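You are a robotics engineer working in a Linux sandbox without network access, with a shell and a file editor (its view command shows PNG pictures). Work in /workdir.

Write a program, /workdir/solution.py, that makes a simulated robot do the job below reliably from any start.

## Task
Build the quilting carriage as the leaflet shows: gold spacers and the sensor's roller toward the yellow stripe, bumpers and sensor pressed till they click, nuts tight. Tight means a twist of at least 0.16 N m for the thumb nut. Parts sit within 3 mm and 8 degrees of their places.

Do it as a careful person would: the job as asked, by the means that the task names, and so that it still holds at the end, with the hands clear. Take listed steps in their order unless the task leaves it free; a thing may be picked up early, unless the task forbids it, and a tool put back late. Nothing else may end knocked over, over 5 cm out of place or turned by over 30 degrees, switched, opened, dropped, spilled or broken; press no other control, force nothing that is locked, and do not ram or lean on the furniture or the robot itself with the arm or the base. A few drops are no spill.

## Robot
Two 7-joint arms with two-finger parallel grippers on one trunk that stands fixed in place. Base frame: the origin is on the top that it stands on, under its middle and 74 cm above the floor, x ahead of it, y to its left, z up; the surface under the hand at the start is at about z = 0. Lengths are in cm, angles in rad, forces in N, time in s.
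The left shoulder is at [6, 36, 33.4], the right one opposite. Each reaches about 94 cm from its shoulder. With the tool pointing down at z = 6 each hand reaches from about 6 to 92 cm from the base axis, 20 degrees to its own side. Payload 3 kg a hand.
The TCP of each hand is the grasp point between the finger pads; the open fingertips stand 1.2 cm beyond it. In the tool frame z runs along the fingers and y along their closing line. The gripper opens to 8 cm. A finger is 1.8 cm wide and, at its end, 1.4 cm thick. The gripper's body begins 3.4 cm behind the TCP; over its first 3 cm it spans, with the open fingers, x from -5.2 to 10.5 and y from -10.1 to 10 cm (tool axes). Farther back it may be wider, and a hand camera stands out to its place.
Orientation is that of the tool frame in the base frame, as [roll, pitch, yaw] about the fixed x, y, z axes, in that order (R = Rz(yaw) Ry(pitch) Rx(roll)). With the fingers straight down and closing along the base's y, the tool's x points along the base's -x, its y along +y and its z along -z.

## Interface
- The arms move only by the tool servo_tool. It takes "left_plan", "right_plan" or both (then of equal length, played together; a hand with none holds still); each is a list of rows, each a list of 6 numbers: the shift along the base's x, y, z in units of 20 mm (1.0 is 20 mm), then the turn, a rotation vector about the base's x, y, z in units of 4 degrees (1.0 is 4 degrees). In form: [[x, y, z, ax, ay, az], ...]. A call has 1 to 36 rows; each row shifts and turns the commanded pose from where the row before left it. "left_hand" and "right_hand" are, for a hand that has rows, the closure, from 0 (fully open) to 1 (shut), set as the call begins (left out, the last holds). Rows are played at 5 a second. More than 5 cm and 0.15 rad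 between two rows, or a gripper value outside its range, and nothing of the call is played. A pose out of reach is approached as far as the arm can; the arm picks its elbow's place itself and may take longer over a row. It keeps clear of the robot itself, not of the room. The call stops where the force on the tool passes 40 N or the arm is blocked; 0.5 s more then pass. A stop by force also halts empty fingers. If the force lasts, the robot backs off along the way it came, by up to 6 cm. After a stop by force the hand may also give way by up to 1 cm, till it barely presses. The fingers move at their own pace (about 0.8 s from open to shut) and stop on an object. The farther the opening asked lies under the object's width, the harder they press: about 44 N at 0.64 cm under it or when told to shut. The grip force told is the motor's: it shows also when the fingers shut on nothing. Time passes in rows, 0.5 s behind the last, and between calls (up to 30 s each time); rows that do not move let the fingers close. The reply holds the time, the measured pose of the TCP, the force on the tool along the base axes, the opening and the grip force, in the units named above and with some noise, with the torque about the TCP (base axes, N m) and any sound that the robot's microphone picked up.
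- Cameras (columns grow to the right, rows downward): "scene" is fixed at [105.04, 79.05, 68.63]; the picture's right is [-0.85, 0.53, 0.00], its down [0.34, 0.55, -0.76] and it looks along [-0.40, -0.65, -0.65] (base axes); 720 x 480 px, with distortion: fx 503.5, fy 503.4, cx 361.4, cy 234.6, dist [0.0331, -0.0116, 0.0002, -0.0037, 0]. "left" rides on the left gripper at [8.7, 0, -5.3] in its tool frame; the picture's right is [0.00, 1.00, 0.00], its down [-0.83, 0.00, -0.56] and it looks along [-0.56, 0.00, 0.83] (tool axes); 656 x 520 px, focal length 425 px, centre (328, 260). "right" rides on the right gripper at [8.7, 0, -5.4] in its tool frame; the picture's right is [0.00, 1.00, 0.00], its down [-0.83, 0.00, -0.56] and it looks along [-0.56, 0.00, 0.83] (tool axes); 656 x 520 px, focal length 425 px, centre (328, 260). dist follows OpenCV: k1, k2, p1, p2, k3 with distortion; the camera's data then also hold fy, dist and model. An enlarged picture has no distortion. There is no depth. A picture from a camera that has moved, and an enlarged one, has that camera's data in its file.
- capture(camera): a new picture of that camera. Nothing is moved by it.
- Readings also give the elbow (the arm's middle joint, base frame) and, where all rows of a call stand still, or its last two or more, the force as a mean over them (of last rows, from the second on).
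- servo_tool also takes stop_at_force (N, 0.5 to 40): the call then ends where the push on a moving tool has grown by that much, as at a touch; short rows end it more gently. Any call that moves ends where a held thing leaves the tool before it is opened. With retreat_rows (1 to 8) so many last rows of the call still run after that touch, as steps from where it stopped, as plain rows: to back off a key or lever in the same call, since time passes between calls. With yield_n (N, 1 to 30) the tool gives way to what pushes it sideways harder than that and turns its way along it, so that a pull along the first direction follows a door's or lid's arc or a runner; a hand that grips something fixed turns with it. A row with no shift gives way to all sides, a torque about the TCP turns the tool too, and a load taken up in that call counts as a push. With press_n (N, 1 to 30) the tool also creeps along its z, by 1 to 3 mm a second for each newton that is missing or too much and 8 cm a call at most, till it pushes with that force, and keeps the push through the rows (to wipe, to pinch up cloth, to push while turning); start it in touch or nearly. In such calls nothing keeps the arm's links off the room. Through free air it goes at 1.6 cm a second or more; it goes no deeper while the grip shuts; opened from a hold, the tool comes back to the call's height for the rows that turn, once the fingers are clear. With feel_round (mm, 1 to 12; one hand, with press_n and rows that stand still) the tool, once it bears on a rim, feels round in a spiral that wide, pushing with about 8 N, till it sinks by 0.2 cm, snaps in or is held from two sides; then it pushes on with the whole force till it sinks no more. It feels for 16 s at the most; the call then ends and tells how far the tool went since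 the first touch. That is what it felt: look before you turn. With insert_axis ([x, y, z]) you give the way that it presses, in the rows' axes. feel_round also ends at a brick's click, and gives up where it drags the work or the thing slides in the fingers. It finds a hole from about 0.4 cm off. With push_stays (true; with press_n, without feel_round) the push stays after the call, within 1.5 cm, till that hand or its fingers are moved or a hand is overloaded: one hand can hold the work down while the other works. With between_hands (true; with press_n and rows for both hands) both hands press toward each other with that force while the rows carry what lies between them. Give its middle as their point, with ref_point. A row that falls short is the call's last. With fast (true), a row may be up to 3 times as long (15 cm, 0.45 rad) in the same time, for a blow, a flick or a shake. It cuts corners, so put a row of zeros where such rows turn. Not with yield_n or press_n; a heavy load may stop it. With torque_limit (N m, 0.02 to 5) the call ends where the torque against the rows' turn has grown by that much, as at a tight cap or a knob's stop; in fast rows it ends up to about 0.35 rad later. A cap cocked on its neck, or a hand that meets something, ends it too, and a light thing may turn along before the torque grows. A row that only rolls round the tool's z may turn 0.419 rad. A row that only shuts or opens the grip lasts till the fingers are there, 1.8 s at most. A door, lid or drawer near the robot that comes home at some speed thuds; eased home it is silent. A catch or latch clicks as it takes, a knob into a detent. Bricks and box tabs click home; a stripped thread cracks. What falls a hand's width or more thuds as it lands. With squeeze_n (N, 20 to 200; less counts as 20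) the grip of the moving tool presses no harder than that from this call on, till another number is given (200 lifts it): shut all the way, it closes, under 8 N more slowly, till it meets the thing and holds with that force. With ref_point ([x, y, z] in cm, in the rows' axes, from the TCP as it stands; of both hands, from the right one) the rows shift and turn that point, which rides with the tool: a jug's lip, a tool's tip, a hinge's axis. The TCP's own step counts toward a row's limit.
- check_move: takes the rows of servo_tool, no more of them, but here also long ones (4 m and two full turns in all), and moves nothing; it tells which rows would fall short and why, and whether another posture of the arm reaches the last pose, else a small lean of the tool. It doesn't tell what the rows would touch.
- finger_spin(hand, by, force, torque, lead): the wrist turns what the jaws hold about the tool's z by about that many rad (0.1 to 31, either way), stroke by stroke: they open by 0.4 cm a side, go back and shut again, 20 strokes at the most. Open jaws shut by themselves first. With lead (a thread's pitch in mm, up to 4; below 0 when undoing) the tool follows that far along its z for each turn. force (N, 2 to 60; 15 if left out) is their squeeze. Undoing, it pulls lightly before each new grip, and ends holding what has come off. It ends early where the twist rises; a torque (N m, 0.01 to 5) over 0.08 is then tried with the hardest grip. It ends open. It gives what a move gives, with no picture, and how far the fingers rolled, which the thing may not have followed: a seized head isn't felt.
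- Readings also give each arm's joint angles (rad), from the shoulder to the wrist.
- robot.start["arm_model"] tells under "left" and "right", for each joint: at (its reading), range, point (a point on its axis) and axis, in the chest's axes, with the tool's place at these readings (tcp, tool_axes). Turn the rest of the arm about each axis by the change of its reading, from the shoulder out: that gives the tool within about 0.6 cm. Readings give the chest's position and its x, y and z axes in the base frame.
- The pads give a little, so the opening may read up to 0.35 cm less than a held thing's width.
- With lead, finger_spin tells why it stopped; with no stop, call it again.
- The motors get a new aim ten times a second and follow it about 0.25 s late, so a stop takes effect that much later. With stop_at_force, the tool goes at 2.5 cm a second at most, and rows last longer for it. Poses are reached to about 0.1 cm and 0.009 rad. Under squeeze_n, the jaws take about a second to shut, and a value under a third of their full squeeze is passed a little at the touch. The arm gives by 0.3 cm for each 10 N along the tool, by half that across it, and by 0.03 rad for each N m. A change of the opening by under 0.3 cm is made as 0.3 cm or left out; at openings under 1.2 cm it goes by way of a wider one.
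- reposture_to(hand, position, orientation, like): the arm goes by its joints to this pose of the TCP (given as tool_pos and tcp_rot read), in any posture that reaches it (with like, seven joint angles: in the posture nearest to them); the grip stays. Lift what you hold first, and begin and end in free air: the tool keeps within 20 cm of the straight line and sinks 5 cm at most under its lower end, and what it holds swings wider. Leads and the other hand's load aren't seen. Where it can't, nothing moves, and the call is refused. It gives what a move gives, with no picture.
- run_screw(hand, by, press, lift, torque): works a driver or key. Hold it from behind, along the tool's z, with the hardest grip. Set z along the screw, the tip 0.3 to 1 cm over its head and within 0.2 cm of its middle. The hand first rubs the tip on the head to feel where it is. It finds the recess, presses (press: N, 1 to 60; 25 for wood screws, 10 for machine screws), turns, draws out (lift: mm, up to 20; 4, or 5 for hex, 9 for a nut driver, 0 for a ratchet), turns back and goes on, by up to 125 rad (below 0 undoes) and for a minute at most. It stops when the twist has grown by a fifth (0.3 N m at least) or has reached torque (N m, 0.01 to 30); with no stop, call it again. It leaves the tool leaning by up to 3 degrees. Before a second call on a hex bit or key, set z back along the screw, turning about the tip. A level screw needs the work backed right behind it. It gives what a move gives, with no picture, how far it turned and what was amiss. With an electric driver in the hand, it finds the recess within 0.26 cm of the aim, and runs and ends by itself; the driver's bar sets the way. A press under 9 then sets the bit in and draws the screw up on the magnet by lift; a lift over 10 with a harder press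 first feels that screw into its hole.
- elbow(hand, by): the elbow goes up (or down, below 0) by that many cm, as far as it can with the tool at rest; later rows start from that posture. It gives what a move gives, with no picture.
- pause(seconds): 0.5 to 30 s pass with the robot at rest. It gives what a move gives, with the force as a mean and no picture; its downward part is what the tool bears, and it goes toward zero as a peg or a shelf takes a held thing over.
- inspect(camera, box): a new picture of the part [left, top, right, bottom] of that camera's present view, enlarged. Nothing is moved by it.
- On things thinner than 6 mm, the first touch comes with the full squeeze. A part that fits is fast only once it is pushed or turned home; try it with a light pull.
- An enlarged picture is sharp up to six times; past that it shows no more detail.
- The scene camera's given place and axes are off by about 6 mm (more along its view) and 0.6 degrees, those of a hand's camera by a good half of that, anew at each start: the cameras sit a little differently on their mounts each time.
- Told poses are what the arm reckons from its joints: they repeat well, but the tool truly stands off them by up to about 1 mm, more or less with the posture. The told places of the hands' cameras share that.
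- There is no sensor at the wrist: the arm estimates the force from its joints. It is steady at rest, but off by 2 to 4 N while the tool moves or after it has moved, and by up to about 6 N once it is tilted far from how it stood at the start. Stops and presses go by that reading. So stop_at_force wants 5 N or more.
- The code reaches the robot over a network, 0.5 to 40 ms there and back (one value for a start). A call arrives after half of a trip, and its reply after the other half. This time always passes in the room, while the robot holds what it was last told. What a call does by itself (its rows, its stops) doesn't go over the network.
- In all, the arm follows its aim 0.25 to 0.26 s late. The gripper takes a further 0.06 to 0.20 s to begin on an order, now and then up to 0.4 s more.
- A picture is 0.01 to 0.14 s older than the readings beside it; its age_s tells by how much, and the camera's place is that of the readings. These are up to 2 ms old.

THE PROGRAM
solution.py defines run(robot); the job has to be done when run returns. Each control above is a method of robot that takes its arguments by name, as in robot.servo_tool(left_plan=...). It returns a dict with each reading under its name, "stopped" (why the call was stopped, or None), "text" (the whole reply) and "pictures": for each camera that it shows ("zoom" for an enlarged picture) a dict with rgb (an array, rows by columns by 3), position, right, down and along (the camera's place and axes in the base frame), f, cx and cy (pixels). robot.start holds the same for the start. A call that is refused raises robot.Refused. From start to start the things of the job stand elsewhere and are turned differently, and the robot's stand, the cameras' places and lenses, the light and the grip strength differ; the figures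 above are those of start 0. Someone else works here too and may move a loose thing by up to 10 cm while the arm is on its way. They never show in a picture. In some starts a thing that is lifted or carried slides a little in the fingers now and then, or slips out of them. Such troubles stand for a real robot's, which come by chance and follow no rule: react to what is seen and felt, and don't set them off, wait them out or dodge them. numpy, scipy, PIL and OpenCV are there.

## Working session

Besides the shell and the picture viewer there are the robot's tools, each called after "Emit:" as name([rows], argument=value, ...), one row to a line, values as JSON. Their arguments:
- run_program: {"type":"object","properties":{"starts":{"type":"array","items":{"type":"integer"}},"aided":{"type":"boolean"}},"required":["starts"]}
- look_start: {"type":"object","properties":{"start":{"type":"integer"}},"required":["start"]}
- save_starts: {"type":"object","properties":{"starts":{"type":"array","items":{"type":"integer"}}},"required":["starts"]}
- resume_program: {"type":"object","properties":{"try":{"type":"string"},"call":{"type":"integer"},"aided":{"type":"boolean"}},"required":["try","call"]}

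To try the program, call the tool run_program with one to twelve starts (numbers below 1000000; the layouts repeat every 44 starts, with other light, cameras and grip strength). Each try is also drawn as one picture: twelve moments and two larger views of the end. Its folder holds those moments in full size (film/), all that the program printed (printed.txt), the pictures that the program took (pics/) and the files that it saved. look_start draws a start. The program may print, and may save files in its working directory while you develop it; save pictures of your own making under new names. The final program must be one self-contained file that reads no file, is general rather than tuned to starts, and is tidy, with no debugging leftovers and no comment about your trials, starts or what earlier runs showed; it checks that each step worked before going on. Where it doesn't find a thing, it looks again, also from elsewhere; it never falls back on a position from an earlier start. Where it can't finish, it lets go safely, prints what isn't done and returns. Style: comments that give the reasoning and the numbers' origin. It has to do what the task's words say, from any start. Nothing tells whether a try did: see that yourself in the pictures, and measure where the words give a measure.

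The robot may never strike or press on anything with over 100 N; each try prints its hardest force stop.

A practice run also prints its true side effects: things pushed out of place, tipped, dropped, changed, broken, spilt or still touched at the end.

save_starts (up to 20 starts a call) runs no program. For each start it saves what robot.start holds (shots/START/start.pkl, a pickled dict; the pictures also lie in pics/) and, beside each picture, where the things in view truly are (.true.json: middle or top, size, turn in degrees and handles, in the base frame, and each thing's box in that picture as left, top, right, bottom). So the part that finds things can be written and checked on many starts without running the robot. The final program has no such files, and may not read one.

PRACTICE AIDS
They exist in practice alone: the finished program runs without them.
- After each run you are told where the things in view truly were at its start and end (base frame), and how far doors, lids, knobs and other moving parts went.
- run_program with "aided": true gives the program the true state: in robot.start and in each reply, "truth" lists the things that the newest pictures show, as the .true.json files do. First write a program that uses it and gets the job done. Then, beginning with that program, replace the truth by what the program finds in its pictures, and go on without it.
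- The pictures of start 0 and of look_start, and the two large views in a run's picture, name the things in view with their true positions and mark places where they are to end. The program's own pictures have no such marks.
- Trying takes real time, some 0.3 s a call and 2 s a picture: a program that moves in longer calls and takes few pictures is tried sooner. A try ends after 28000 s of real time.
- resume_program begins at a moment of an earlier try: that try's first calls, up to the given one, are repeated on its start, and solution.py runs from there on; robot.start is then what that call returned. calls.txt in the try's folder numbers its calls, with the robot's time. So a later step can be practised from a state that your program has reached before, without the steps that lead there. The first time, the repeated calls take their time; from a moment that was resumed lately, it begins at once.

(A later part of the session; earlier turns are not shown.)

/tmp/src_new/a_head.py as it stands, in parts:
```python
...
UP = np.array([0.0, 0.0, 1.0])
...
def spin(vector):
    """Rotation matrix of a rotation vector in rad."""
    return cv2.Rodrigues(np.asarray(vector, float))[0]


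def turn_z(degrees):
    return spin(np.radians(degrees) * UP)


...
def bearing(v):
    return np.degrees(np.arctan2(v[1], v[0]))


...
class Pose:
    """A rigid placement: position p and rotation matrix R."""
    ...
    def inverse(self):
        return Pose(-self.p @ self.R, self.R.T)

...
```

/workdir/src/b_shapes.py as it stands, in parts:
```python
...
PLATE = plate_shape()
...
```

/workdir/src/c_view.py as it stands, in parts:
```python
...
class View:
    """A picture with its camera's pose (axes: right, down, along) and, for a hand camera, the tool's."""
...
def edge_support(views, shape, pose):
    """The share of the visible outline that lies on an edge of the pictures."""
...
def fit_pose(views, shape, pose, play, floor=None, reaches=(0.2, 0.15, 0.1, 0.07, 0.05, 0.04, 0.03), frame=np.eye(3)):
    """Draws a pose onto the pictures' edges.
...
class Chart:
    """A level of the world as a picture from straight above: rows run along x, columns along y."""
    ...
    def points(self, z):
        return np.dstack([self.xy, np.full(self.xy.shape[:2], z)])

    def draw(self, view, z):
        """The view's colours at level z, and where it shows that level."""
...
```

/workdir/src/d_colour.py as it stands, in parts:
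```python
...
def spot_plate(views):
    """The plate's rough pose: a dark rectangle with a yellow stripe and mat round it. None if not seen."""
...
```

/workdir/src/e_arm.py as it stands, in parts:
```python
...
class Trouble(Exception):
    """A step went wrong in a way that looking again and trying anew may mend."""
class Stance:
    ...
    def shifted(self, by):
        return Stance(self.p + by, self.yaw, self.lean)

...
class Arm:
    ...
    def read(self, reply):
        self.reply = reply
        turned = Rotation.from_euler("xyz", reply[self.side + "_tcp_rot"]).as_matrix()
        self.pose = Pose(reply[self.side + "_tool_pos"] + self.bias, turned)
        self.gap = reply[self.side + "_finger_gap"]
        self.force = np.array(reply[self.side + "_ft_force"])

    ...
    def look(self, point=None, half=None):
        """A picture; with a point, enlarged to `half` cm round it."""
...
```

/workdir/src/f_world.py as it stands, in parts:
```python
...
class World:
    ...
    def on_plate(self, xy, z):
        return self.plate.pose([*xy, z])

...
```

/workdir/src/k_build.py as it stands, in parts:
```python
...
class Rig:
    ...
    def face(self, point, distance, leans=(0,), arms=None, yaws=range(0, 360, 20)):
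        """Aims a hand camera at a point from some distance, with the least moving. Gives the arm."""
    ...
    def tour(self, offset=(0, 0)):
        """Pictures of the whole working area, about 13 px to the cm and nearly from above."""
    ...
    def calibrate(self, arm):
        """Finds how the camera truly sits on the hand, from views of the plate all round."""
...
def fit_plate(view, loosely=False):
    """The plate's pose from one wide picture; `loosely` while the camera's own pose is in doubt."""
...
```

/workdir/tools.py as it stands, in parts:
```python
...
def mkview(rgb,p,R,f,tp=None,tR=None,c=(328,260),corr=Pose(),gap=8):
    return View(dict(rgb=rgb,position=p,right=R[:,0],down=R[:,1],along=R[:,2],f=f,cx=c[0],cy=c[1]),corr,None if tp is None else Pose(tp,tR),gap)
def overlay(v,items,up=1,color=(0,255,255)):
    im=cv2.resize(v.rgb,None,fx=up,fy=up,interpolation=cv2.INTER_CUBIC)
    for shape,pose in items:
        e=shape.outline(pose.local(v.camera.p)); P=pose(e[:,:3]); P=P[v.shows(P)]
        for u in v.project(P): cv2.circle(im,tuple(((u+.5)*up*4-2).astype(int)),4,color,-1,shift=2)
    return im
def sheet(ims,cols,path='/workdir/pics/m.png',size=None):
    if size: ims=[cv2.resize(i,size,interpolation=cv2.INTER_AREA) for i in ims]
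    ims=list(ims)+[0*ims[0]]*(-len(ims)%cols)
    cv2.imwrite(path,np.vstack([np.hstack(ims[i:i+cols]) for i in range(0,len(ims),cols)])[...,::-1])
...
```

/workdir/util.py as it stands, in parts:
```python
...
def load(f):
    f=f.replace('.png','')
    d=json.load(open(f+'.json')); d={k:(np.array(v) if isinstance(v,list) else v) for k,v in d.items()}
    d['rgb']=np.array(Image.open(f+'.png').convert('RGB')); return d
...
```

```bash
cd /workdir && cat src/k_build.py src/x_collect.py tools.py util.py mont.py; ls runs
```

```text
# ---------------------------------------------------------------- getting about and looking round

class Rig:
    """The two arms at the table. One works at a time while the other waits at its side."""

    def __init__(self, robot):
        self.robot = robot
        self.arms = [Arm(robot, "left"), Arm(robot, "right")]
        self.world = None

    def park(self, arm):
        if not arm.parked:
            aside = Stance(arm.shoulder * [1, 1, 0] + [33, 22 * arm.sign, 34], 20 * arm.sign)
            arm.move(self.world.route(arm, aside) or [arm.stance.at_height(36), aside])
            arm.parked = True

    def go(self, arm, goal, opening=None):
        """Takes a hand to a stance, if there is a way there."""
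        for other in self.arms:
            if other is not arm:
                self.park(other)
        path = self.world.route(arm, goal)
        if path is not None:
            arm.move(path, opening)
        return path is not None

    def face(self, point, distance, leans=(0,), arms=None, yaws=range(0, 360, 20)):
        """Aims a hand camera at a point from some distance, with the least moving. Gives the arm."""
        options, posts = [], self.world.posts()
        for arm, yaw, (rank, lean) in itertools.product(arms or self.arms, yaws, enumerate(leans)):
            # The fingers hide the picture's foot, so the point is put a little above its middle.
            stance = Stance.placing(CAMERA_AT + distance * (CAMERA_LOOKS + [0.1, 0, 0.07]), point, yaw, lean)
            stance.yaw = arm.unwound(stance.p, yaw)
            if arm.slack(stance) > 0.5 and self.world.hand_room(arm, stance, posts) > 1.5:
                cost = abs(stance.yaw - arm.stance.yaw) / 6 + flat_distance(stance.p, arm.stance.p) / 3 + 25 * rank
                options.append((cost + 12 * arm.parked, len(options), arm, stance))
        for _, _, arm, stance in sorted(options)[:12]:
            if self.go(arm, stance):
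                return arm
        raise Trouble("no hand camera gets a view of the place")

    def find_plate(self):
        """Finds the plate in the start's pictures, else in new ones from higher up."""
        plate = spot_plate([View(picture) for picture in self.robot.start["pictures"].values()])
        for out in (0, 10, -8):
            if plate is not None:
                break
            views = [View(self.robot.capture(camera="scene")["pictures"]["scene"])]
            for arm in self.arms:
                arm.move([arm.stance.at_height(38), Stance([42 + out, 8 + 24 * arm.sign, 42], -20 * arm.sign, 10)])
                views.append(arm.look())
            plate = spot_plate(views)
        if plate is None:
            raise Trouble("the carriage plate is not to be seen")
        self.world = World(plate)

    def tour(self, offset=(0, 0)):
        """Pictures of the whole working area, about 13 px to the cm and nearly from above."""
        views = []
        for k, y in enumerate((42, 15, -12, -39)):
            for x in ((-11, 10) if k % 2 else (10, -11)):
                try:
                    point = self.world.on_plate(np.add((x, y), offset), 0)
                    views.append(self.face(point, 33, leans=(22, 8, -10)).look())
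                except Trouble as trouble:
                    print(f"one place was left out of the tour: {trouble}")
        return views

    def calibrate(self, arm):
        """Finds how the camera truly sits on the hand, from views of the plate all round."""
        outward = bearing(self.world.plate.pose.p - arm.shoulder)
        views = []
        for turn, lean in ((-75, 0), (5, 0), (95, 0), (180, 0), (170, 27)):
            yaws = outward - arm.sign * (turn + np.array([0, -12, 12]))
            try:
                views.append(self.face(self.world.on_plate((0, 0), 2), 28, (lean,), [arm], yaws).look())
            except Trouble:
                continue
        sightings = [(view, pose) for view in views for pose in [fit_plate(view, loosely=True)] if pose is not None]
        if len(sightings) < 4:
            raise Trouble(f"too few views of the plate to calibrate the {arm.side} camera")
        matches = [(view, *match_edges(view, PLATE, pose, 0.08)) for view, pose in sightings]

        def misses(x):
            plate, out = Pose(x[6:9], turn_z(x[9])), [x[:3] / 0.4, x[3:6] / 0.008]    # the mounts' stated play
            for view, points, normal, found, weight, clear in matches:
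                view.camera = view.told @ Pose(x[:3], spin(x[3:6]))
                out.append(((found - view.project(plate(points))) * normal).sum(1) * np.sqrt(weight * clear))
            return np.concatenate(out)

        x = np.r_[np.zeros(6), sightings[0][1].p, sightings[0][1].yaw]
        x = least_squares(misses, x, x_scale="jac").x
        x = least_squares(misses, x, x_scale="jac", loss="cauchy", f_scale=0.5).x
        if np.median(np.abs(misses(x))) > 0.8:
            raise Trouble("the plate did not stay put while a camera was calibrated")
        arm.correction = Pose(x[:3], spin(x[3:6]))
        # The plate lies on z = 0, so the height found for it is the arm's own error.
        error = x[8] * UP
        arm.bias, arm.aim, arm.pose = arm.bias - error, arm.aim.shifted(-error), arm.pose.shifted(-error)
        self.world.plate.pose = Pose([x[6], x[7], 0], turn_z(x[9]))
        log("calib", arm.side, x.round(3), np.median(np.abs(misses(x))).round(2), len(sightings))


def fit_plate(view, loosely=False):
    """The plate's pose from one wide picture; `loosely` while the camera's own pose is in doubt."""
    pose = spot_plate([view])
    if pose is None:
        return None
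    play = (1, 1, 0.6, 0.5, 0.5, 2) if loosely else (1, 1, 0.05, 0.05, 0.05, 2)
    fits = [fit_pose([view], PLATE, pose.shifted(by * UP), play, reaches=(0.7, 0.6, 0.5, 0.4, 0.3, 0.2, 0.15, 0.1, 0.08))
            for by in ((-0.5, 0, 0.5) if loosely else (0,))]
    support, pose = max(((edge_support([view], PLATE, fit), fit) for fit in fits), key=lambda item: item[0])
    return pose if support > 0.35 else None


import time,pickle
def dump(v): return dict(rgb=v.rgb,p=v.told.p,R=v.told.R,f=v.f,tp=v.tool.p,tR=v.tool.R,c=v.centre,corr=(v.told.inverse()@v.camera).__dict__)
def run(robot):
    t0=time.time()
    rig=Rig(robot); rig.find_plate()
    for a in rig.arms[::-1]: rig.calibrate(a)
    log(time.time()-t0)
    views=rig.tour()
    log(time.time()-t0)
    pickle.dump(dict(views=[dump(v) for v in views],plate=rig.world.plate.pose.__dict__),open('tour.pkl','wb'))
import pickle,json,time,glob,sys
import numpy as np, cv2
exec(''.join(open(f).read() for f in sorted(glob.glob('/workdir/src/[a-w]_*.py'))))
np.set_printoptions(suppress=True,precision=3,linewidth=170)
def mkview(rgb,p,R,f,tp=None,tR=None,c=(328,260),corr=Pose(),gap=8):
    return View(dict(rgb=rgb,position=p,right=R[:,0],down=R[:,1],along=R[:,2],f=f,cx=c[0],cy=c[1]),corr,None if tp is None else Pose(tp,tR),gap)
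def overlay(v,items,up=1,color=(0,255,255)):
    im=cv2.resize(v.rgb,None,fx=up,fy=up,interpolation=cv2.INTER_CUBIC)
    for shape,pose in items:
        e=shape.outline(pose.local(v.camera.p)); P=pose(e[:,:3]); P=P[v.shows(P)]
        for u in v.project(P): cv2.circle(im,tuple(((u+.5)*up*4-2).astype(int)),4,color,-1,shift=2)
    return im
def sheet(ims,cols,path='/workdir/pics/m.png',size=None):
    if size: ims=[cv2.resize(i,size,interpolation=cv2.INTER_AREA) for i in ims]
    ims=list(ims)+[0*ims[0]]*(-len(ims)%cols)
    cv2.imwrite(path,np.vstack([np.hstack(ims[i:i+cols]) for i in range(0,len(ims),cols)])[...,::-1])
def label(im,t,y=14): 
    cv2.putText(im,str(t),(3,y),0,0.45,(0,0,0),3); cv2.putText(im,str(t),(3,y),0,0.45,(255,255,0),1); return im
import json,numpy as np,cv2
from PIL import Image
def load(f):
    f=f.replace('.png','')
    d=json.load(open(f+'.json')); d={k:(np.array(v) if isinstance(v,list) else v) for k,v in d.items()}
    d['rgb']=np.array(Image.open(f+'.png').convert('RGB')); return d
def ray(c,u,v):
    d=c['along']+c['right']*(u-c['cx'])/c['f']+c['down']*(v-c['cy'])/c['f']; return d/np.linalg.norm(d)
def atz(c,u,v,z):
    d=ray(c,u,v); return c['position']+d*(z-c['position'][2])/d[2]
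def tri(*obs):
    A=0;b=0
    for c,u,v in obs:
        d=ray(c,u,v); P=np.eye(3)-np.outer(d,d); A=A+P; b=b+P@c['position']
    return np.linalg.solve(A,b)
import sys,glob
from PIL import Image,ImageDraw
def mont(fs,out,cols=4,scale=1.0,crop=None):
    ims=[Image.open(f).convert('RGB') for f in fs]
    if crop: ims=[i.crop(crop) for i in ims]
    w,h=[int(x*scale) for x in ims[0].size]
    M=Image.new('RGB',(cols*w,-(-len(ims)//cols)*h))
    for i,im in enumerate(ims):
        im=im.resize((w,h),Image.LANCZOS); ImageDraw.Draw(im).text((2,2),fs[i].split('/')[-1][:-4],fill='yellow')
        M.paste(im,((i%cols)*w,(i//cols)*h))
    M.save(out)
if __name__=='__main__':
    mont(sys.argv[3:],'pics/m.png',int(sys.argv[1]),float(sys.argv[2]))
002_start1
005_start0
006_start0
007_start0
008_start0
009_start0
009_start7
010_start25
011_start25
011_start42
```

View /workdir/start0/pics/000_scene.png

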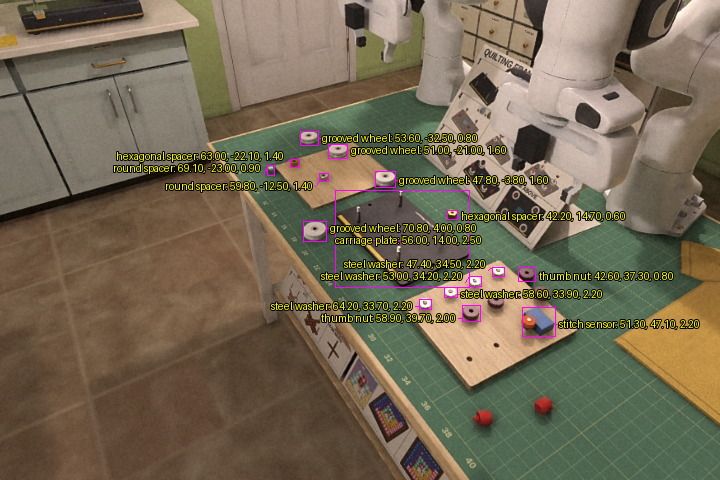

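```bash
cd /workdir && cat runs/011_start42/log.txt runs/011_start42/printed.txt; ls runs/011_start42 runs/011_start42/pics; cat runs/011_start25/log.txt; python3 mont.py 5 0.5 $(ls runs/011_start42/pics/*_right.png runs/011_start42/pics/*_left.png | sort | head -20)
```

```text
calib right [ 5.9400e-01 -1.0110e+00  1.8320e+00 -6.0000e-03 -3.3000e-02  4.3000e-02
  4.4562e+01 -1.3630e+00 -1.8760e+00 -5.5526e+01] 0.25 5
calib left [ 1.7100e-01 -1.8300e-01 -2.9500e-01 -3.0000e-03 -1.0000e-02  1.3000e-02
  4.4520e+01 -1.4200e+00  2.3000e-02 -5.3348e+01] 0.26 5
39.156044244766235
105.36902856826782
one place was left out of the tour: no hand camera gets a view of the place
runs/011_start42:
calls.txt
film
film.png
log.txt
pics
printed.txt
solution.py
tour.pkl

runs/011_start42/pics:
000_left.json
000_left.png
000_right.json
000_right.png
000_scene.json
000_scene.png
006_right.json
006_right.png
009_right.json
009_right.png
013_right.json
013_right.png
016_right.json
016_right.png
020_right.json
020_right.png
027_left.json
027_left.png
030_left.json
030_left.png
034_left.json
034_left.png
037_left.json
037_left.png
041_left.json
041_left.png
045_left.json
045_left.png
048_left.json
048_left.png
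052_left.json
052_left.png
055_left.json
055_left.png
059_left.json
059_left.png
062_left.json
062_left.png
116_left.json
116_left.png
calib right [-1.3300e-01 -5.7000e-02 -1.0000e-01 -1.0000e-03  3.0000e-03 -1.0000e-03
  5.5862e+01  1.4954e+01  2.4000e-02  1.8700e-01] 0.2 5
calib left [ 1.2000e-01  4.6000e-02 -6.7900e-01  6.0000e-03 -1.0000e-03 -3.0000e-03
  5.5875e+01  1.4935e+01 -4.5000e-02  4.1900e-01] 0.2 5
36.43641901016235
56.50270986557007
```

View /workdir/pics/m.png

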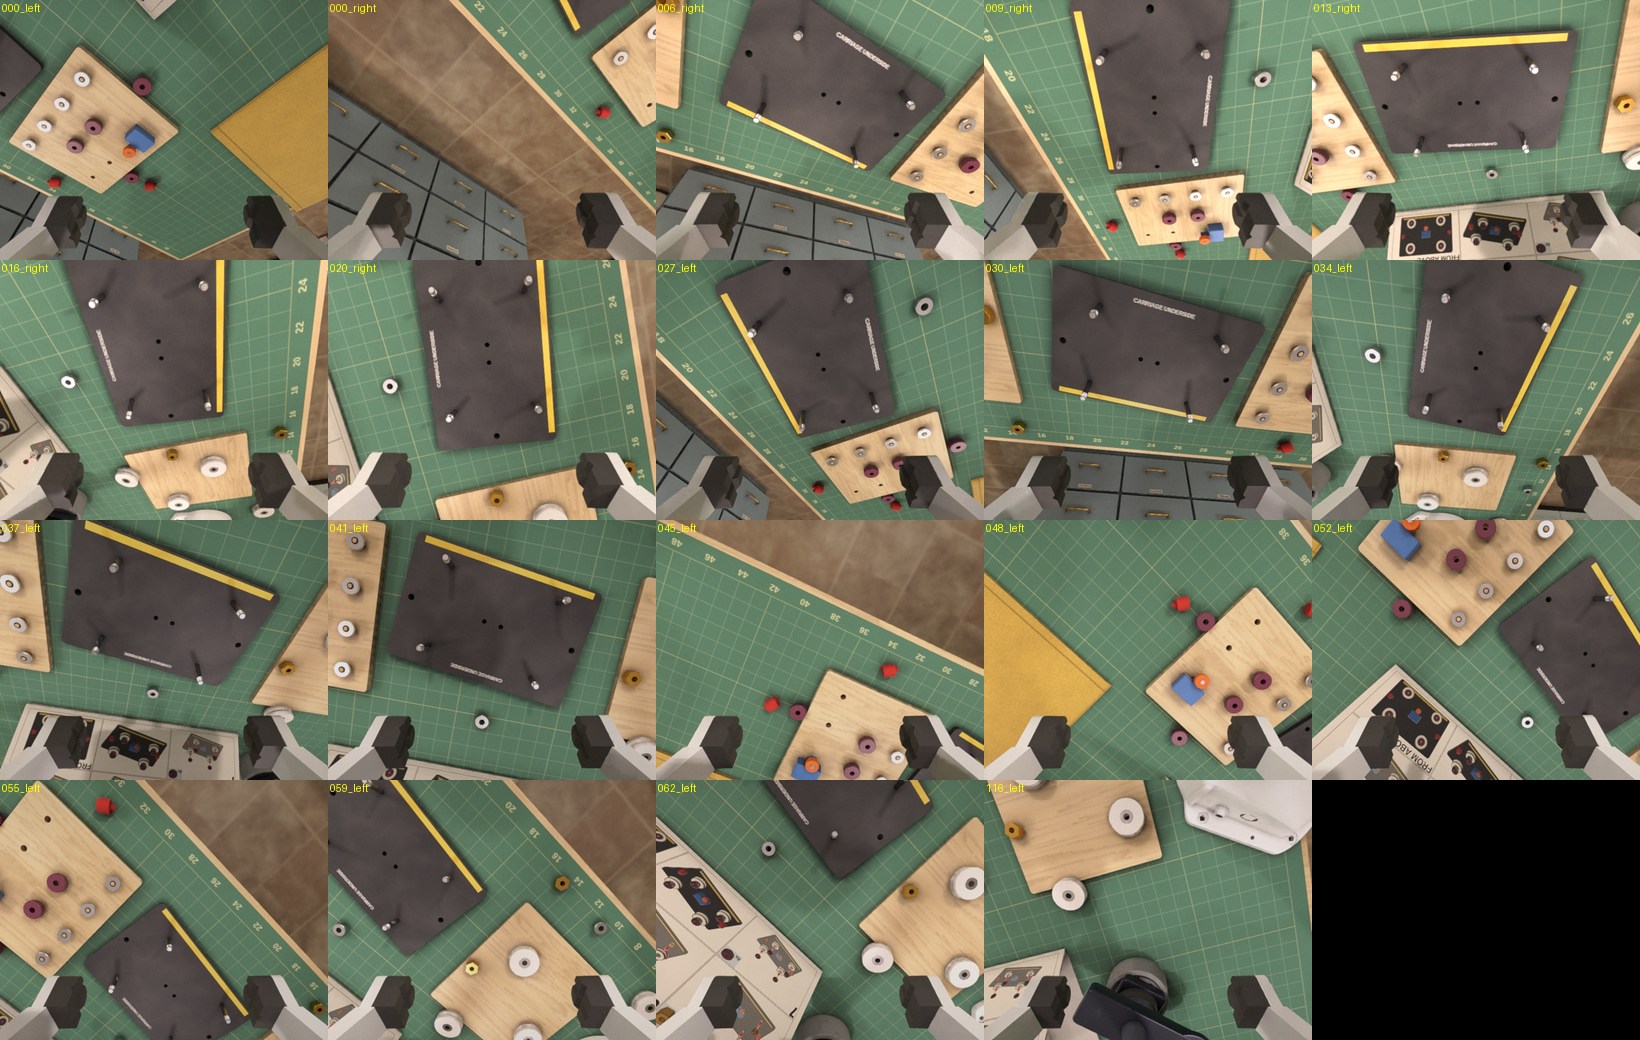

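```bash
cd /workdir && cat runs/011_start42/pics/006_right.json; cat > t3.py <<'E'
from tools import *
from util import load
for side,fs in (('right',[6,9,13,16,20]),('left',[27,30,34,37,41])):
    ims=[]
    for k in fs:
        d=load(f'runs/011_start42/pics/{k:03d}_{side}.png'); v=View(d)
        p0=spot_plate([v]); p=fit_plate(v,True)
        print(side,k,p0.p,round(p0.yaw,2),p.p,round(p.yaw,2),round(p.tilt,2),round(edge_support([v],PLATE,p),2))
        ims.append(overlay(v,[(PLATE,p)]))
    if side=='right': sheet(ims,3)
E
python3 t3.py; head -30 runs/011_start42/calls.txt | cut -c1-200
```

```text
{"position": [31.92, 2.19, 27.15], "right": [0.3697, 0.9292, 0.0026], "down": [0.767, -0.3068, 0.5635], "along": [0.5243, -0.2063, -0.8261], "f": 424.7, "cx": 328.0, "cy": 260.0, "age_s": 0.028}right 6 [44.5 -1.   0. ] -52.0 [44.242 -1.055  0.108] -52.44 0.37 0.83
right 9 [44.  -1.5  0. ] -52.0 [44.111 -1.405  0.107] -52.49 0.45 0.84
right 13 [44.5 -1.5  0. ] -52.0 [44.57  -1.71   0.123] -52.44 0.43 0.9
right 16 [44. -2.  0.] -52.0 [44.428 -1.666  0.084] -52.45 0.23 0.5
right 20 [44. -2.  0.] -53.0 [44.089 -1.885  0.297] -52.53 0.79 0.42
left 27 [44.5 -1.5  0. ] -52.0 [44.729 -1.295 -0.169] -52.45 0.25 0.86
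left 30 [44.5 -1.5  0. ] -52.0 [44.755 -1.522 -0.152] -52.37 0.08 0.86
left 34 [44.5 -1.5  0. ] -53.0 [44.436 -1.64  -0.188] -52.41 0.33 0.84
left 37 [44.  -1.5  0. ] -52.0 [44.291 -1.332 -0.154] -52.38 0.27 0.9
left 41 [44.  -1.5  0. ] -52.0 [44.344 -1.42  -0.241] -52.48 0.35 0.84
1 0.5 s check_move
2 3.6 s servo_tool
3 3.6 s check_move
4 6.3 s servo_tool
5 6.3 s capture
6 6.4 s check_move
7 8.7 s servo_tool
8 8.7 s capture
9 8.7 s check_move
10 12.2 s servo_tool
11 12.2 s capture
12 12.3 s check_move
13 15.8 s servo_tool
14 15.8 s capture
15 15.8 s check_move
16 17.3 s servo_tool
17 17.4 s capture
18 19.6 s check_move
19 27.1 s servo_tool
20 27.1 s check_move
21 32.2 s servo_tool
22 32.2 s capture
23 32.2 s check_move
24 34.5 s servo_tool
25 34.6 s capture
26 34.6 s check_move
27 38.1 s servo_tool
28 38.1 s capture
29 38.1 s check_move
30 41.7 s servo_tool
```

View /workdir/pics/m.png

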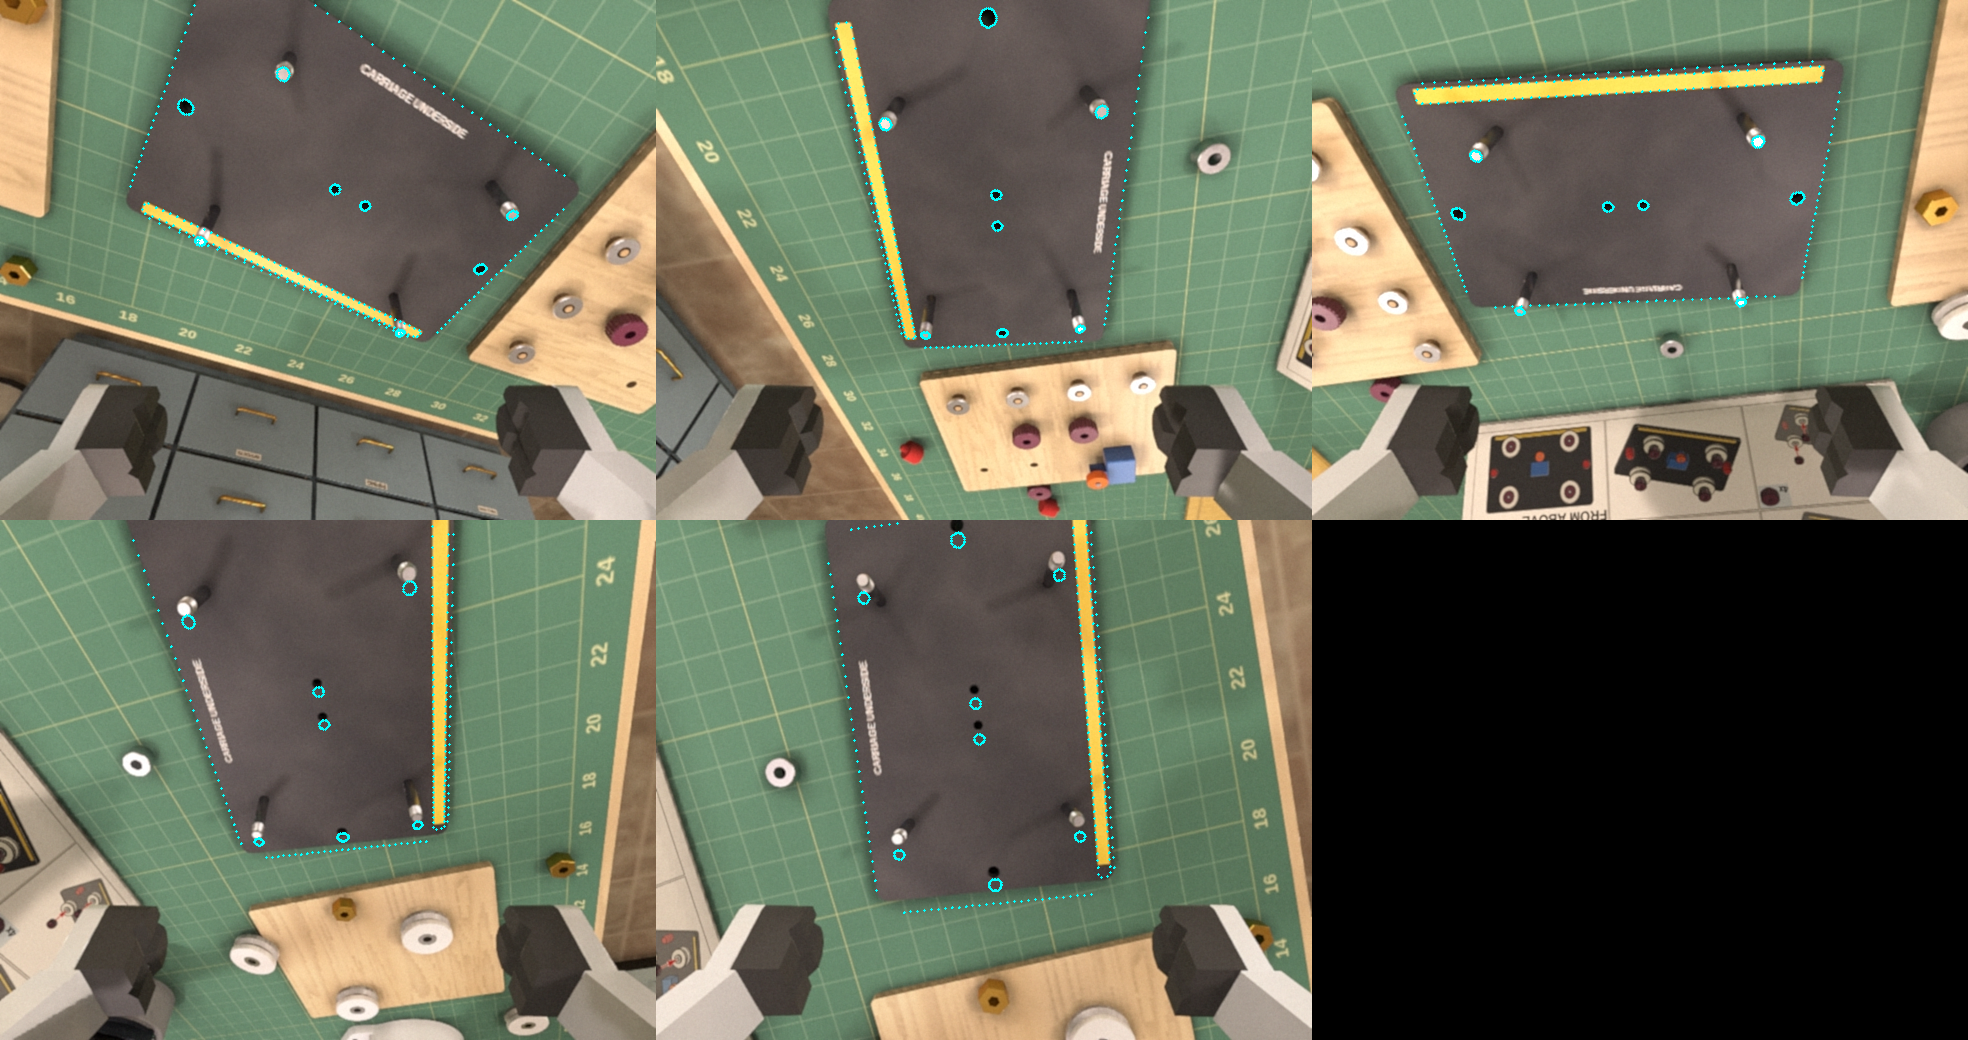

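```bash
cd /workdir && python3 - <<'E'
import re
s=open('src/k_build.py').read()
a=s.index('    def calibrate(self, arm):')
s=s[:a]+'''    def calibrate(self, arm):
        """Finds how the camera truly sits on the hand, from views of the plate all round. Gives the views."""
        outward = bearing(self.world.plate.pose.p - arm.shoulder)
        views, sightings = [], []
        for turn, lean, aside in ((-75, 0, 0), (5, 0, 4), (20, 20, -4), (95, 0, 0), (180, 0, 0), (170, 27, 0)):
            yaws = outward - arm.sign * (turn + np.array([0, -12, 12]))
            try:
                views.append(self.face(self.world.on_plate((0, aside), 2), 28, (lean,), [arm], yaws).look())
            except Trouble:
                continue
            sightings += [(views[-1].told, pose) for pose in [fit_plate(views[-1], loosely=True)] if pose is not None]
        if len(sightings) < 4:
            raise Trouble(f"too few views of the plate to calibrate the {arm.side} camera")
        arm.correction, plate = solve_mount(sightings)
        # The plate lies on z = 0, so the height found for it is the arm's own error.
        error = plate.p[2] * UP
        arm.bias, arm.aim, arm.pose = arm.bias - error, arm.aim.shifted(-error), arm.pose.shifted(-error)
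        self.world.plate.pose = plate.shifted(-error)
        for view in views:
            view.camera = view.told.shifted(-error) @ arm.correction
        return views


def fit_plate(view, loosely=False):
    """The plate's pose from one wide picture; `loosely` while the camera's own pose is in doubt."""
    pose = spot_plate([view])
    if pose is None:
        return None
    play = (1, 1, 0.6, 1, 1, 2) if loosely else (1, 1, 0.05, 0.05, 0.05, 2)
    reaches = (0.7, 0.6, 0.5, 0.4, 0.3, 0.2, 0.15, 0.1, 0.08)
    # With one edge out of the picture the rough pose can be 1 cm off, so the fit starts from several places.
    starts = [(0, 0, 0), (0, 1, 0), (0, -1, 0), (1, 0, 0), (-1, 0, 0), (0, 0, 0.6), (0, 0, -0.6)]
    fits = [fit_pose([view], PLATE, pose @ Pose(by), play, reaches=reaches) for by in starts[:7 if loosely else 5]]
    support, pose = max(((edge_support([view], PLATE, fit), fit) for fit in fits), key=lambda item: item[0])
    return pose if support > 0.6 else None


def solve_mount(sightings):
    """The camera's correction and the plate's pose that make (told camera pose, plate pose) pairs agree."""
    def misses(x):
        out = [x[:3] / 0.35, x[3:6] / 0.006]    # the mount's stated play
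        for told, seen in sightings:
            miss = Pose(x[6:9], turn_z(x[9])).inverse() @ told @ Pose(x[:3], spin(x[3:6])) @ told.inverse() @ seen
            out += [miss.p / 0.03, Rotation.from_matrix(miss.R).as_rotvec() / 0.002]    # the arm's own doubt
        return np.concatenate(out)

    x = least_squares(misses, np.r_[np.zeros(6), sightings[0][1].p, sightings[0][1].yaw], x_scale="jac").x
    x = least_squares(misses, x, x_scale="jac", loss="soft_l1").x
    log("calib", x.round(3), np.abs(misses(x)[6:]).max().round(2), len(sightings))
    if np.abs(misses(x)[6:]).max() > 8:
        raise Trouble("the plate did not stay put while a camera was calibrated")
    return Pose(x[:3], spin(x[3:6])), Pose(x[6:9], turn_z(x[9]))
'''
open('src/k_build.py','w').write(s)
E
cat > t3.py <<'E'
from tools import *
from util import load
log=print
import tools; tools.log=print
for st in (42,25):
  for side in ('right','left'):
    fs=sorted(glob.glob(f'runs/011_start{st}/pics/*_{side}.png'))[1:6]
    S=[]
    for f in fs:
        v=View(load(f)); p=fit_plate(v,True)
        print(side,p.p,round(p.yaw,2),round(p.tilt,2),round(edge_support([v],PLATE,p),2)); S.append((v.told,p))
    solve_mount(S)
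  print([ (t['name'],t) for t in json.load(open(f'shots/{st}/pics/000_scene.true.json')) if 'plate' in str(t)][:1] if isinstance(json.load(open(f'shots/{st}/pics/000_scene.true.json')),list) else json.load(open(f'shots/{st}/pics/000_scene.true.json')).keys())
E
python3 t3.py; ls shots/42 shots/42/pics
```

```text
right [44.24  -1.054  0.111] -52.45 0.39 0.83
right [44.11  -1.405  0.107] -52.49 0.47 0.84
right [44.571 -1.71   0.124] -52.44 0.45 0.9
right [44.918 -1.281  0.118] -52.44 0.48 0.84
right [44.855 -1.31   0.289] -52.57 0.61 0.8
calib [ -0.007   0.069   0.202  -0.007  -0.005   0.002  44.513  -1.33    0.081 -52.702] 0.65 5
left [44.73  -1.295 -0.171] -52.45 0.26 0.86
left [44.755 -1.522 -0.153] -52.37 0.09 0.86
left [44.435 -1.639 -0.188] -52.41 0.34 0.84
left [44.291 -1.332 -0.154] -52.38 0.29 0.9
left [44.344 -1.42  -0.243] -52.48 0.38 0.84
calib [  0.04   -0.209  -0.263  -0.003  -0.004   0.002  44.524  -1.425  -0.022 -52.592] 3.45 5
dict_keys(['time_s', 'things'])
right [55.964 14.996 -0.029] -0.0 0.04 0.87
right [55.914 15.047 -0.059] 0.06 0.19 0.88
right [55.757 14.968 -0.054] 0.03 0.14 0.9
right [55.821 14.858 -0.07 ] 0.08 0.14 0.95
right [55.853 14.869 -0.055] 0.12 0.29 0.88
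calib [-0.126 -0.072 -0.094 -0.001  0.002 -0.001 55.864 14.951  0.003  0.151] 1.54 5
left [56.324 15.209 -0.547] 0.31 0.5 0.89
left [56.35  14.738 -0.59 ] 0.28 0.47 0.9
left [55.671 14.434 -0.579] 0.32 0.42 0.94
left [55.38  15.098 -0.561] 0.31 0.45 0.93
left [55.668 15.06  -0.699] 0.23 0.32 0.92
calib [ 0.148  0.059 -0.677  0.007 -0.002 -0.002 55.878 14.933 -0.056  0.312] 1.25 5
dict_keys(['time_s', 'things'])
shots/42:
pics
start.pkl

shots/42/pics:
000_left.json
000_left.png
000_left.true.json
000_right.json
000_right.png
000_right.true.json
000_scene.json
000_scene.png
000_scene.true.json
```

```bash
cd /workdir && python3 - <<'E'
import json
for st in (42,25):
    t=json.load(open(f'shots/{st}/pics/000_scene.true.json'))['things']
    print([x for x in t if 'plate' in x['name']])
print(t[3])
E
cat > t4.py <<'E'
from tools import *
def loadtour(f):
    d=pickle.load(open(f,'rb'))
    return [mkview(v['rgb'],v['p'],v['R'],v['f'],v['tp'],v['tR'],v['c'],Pose(**v['corr'])) for v in d['views']],Pose(**d['plate'])
if __name__=='__main__':
    V,pl=loadtour('runs/011_start25/tour.pkl')
    ch=Chart((20,-50),(82,72),10)
    ims=[]
    for z in (1.0,):
        acc=0;w=0
        for v in V:
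            rgb,seen=ch.draw(v,z); d=np.linalg.norm(ch.points(z)-v.camera.p,axis=2); k=seen*(30/d)**20
            acc=acc+rgb*k[...,None]; w=w+k
        ims.append((acc/np.maximum(w,1e-12)[...,None]).astype(np.uint8))
    sheet(ims,1)
E
python3 t4.py
```

```text
[{'name': 'carriage plate', 'centre': [44.5, -1.3, 2.5], 'size': [26.0, 17.0, 5.1], 'yaw': 37.0, 'tilt': 0, 'foot_top_z': [0.0, 5.1], 'box': [269, 191, 409, 304]}]
[{'name': 'carriage plate', 'centre': [55.9, 15.0, 2.5], 'size': [26.0, 17.0, 5.1], 'yaw': 90.0, 'tilt': 0, 'foot_top_z': [0.0, 5.1], 'box': [286, 201, 421, 310]}]
{'name': 'grooved wheel', 'centre': [53.2, -20.4, 1.6], 'size': [4.8, 4.8, 1.6], 'yaw': 95.0, 'tilt': 0, 'foot_top_z': [0.8, 2.4], 'box': [257, 156, 277, 172]}
```

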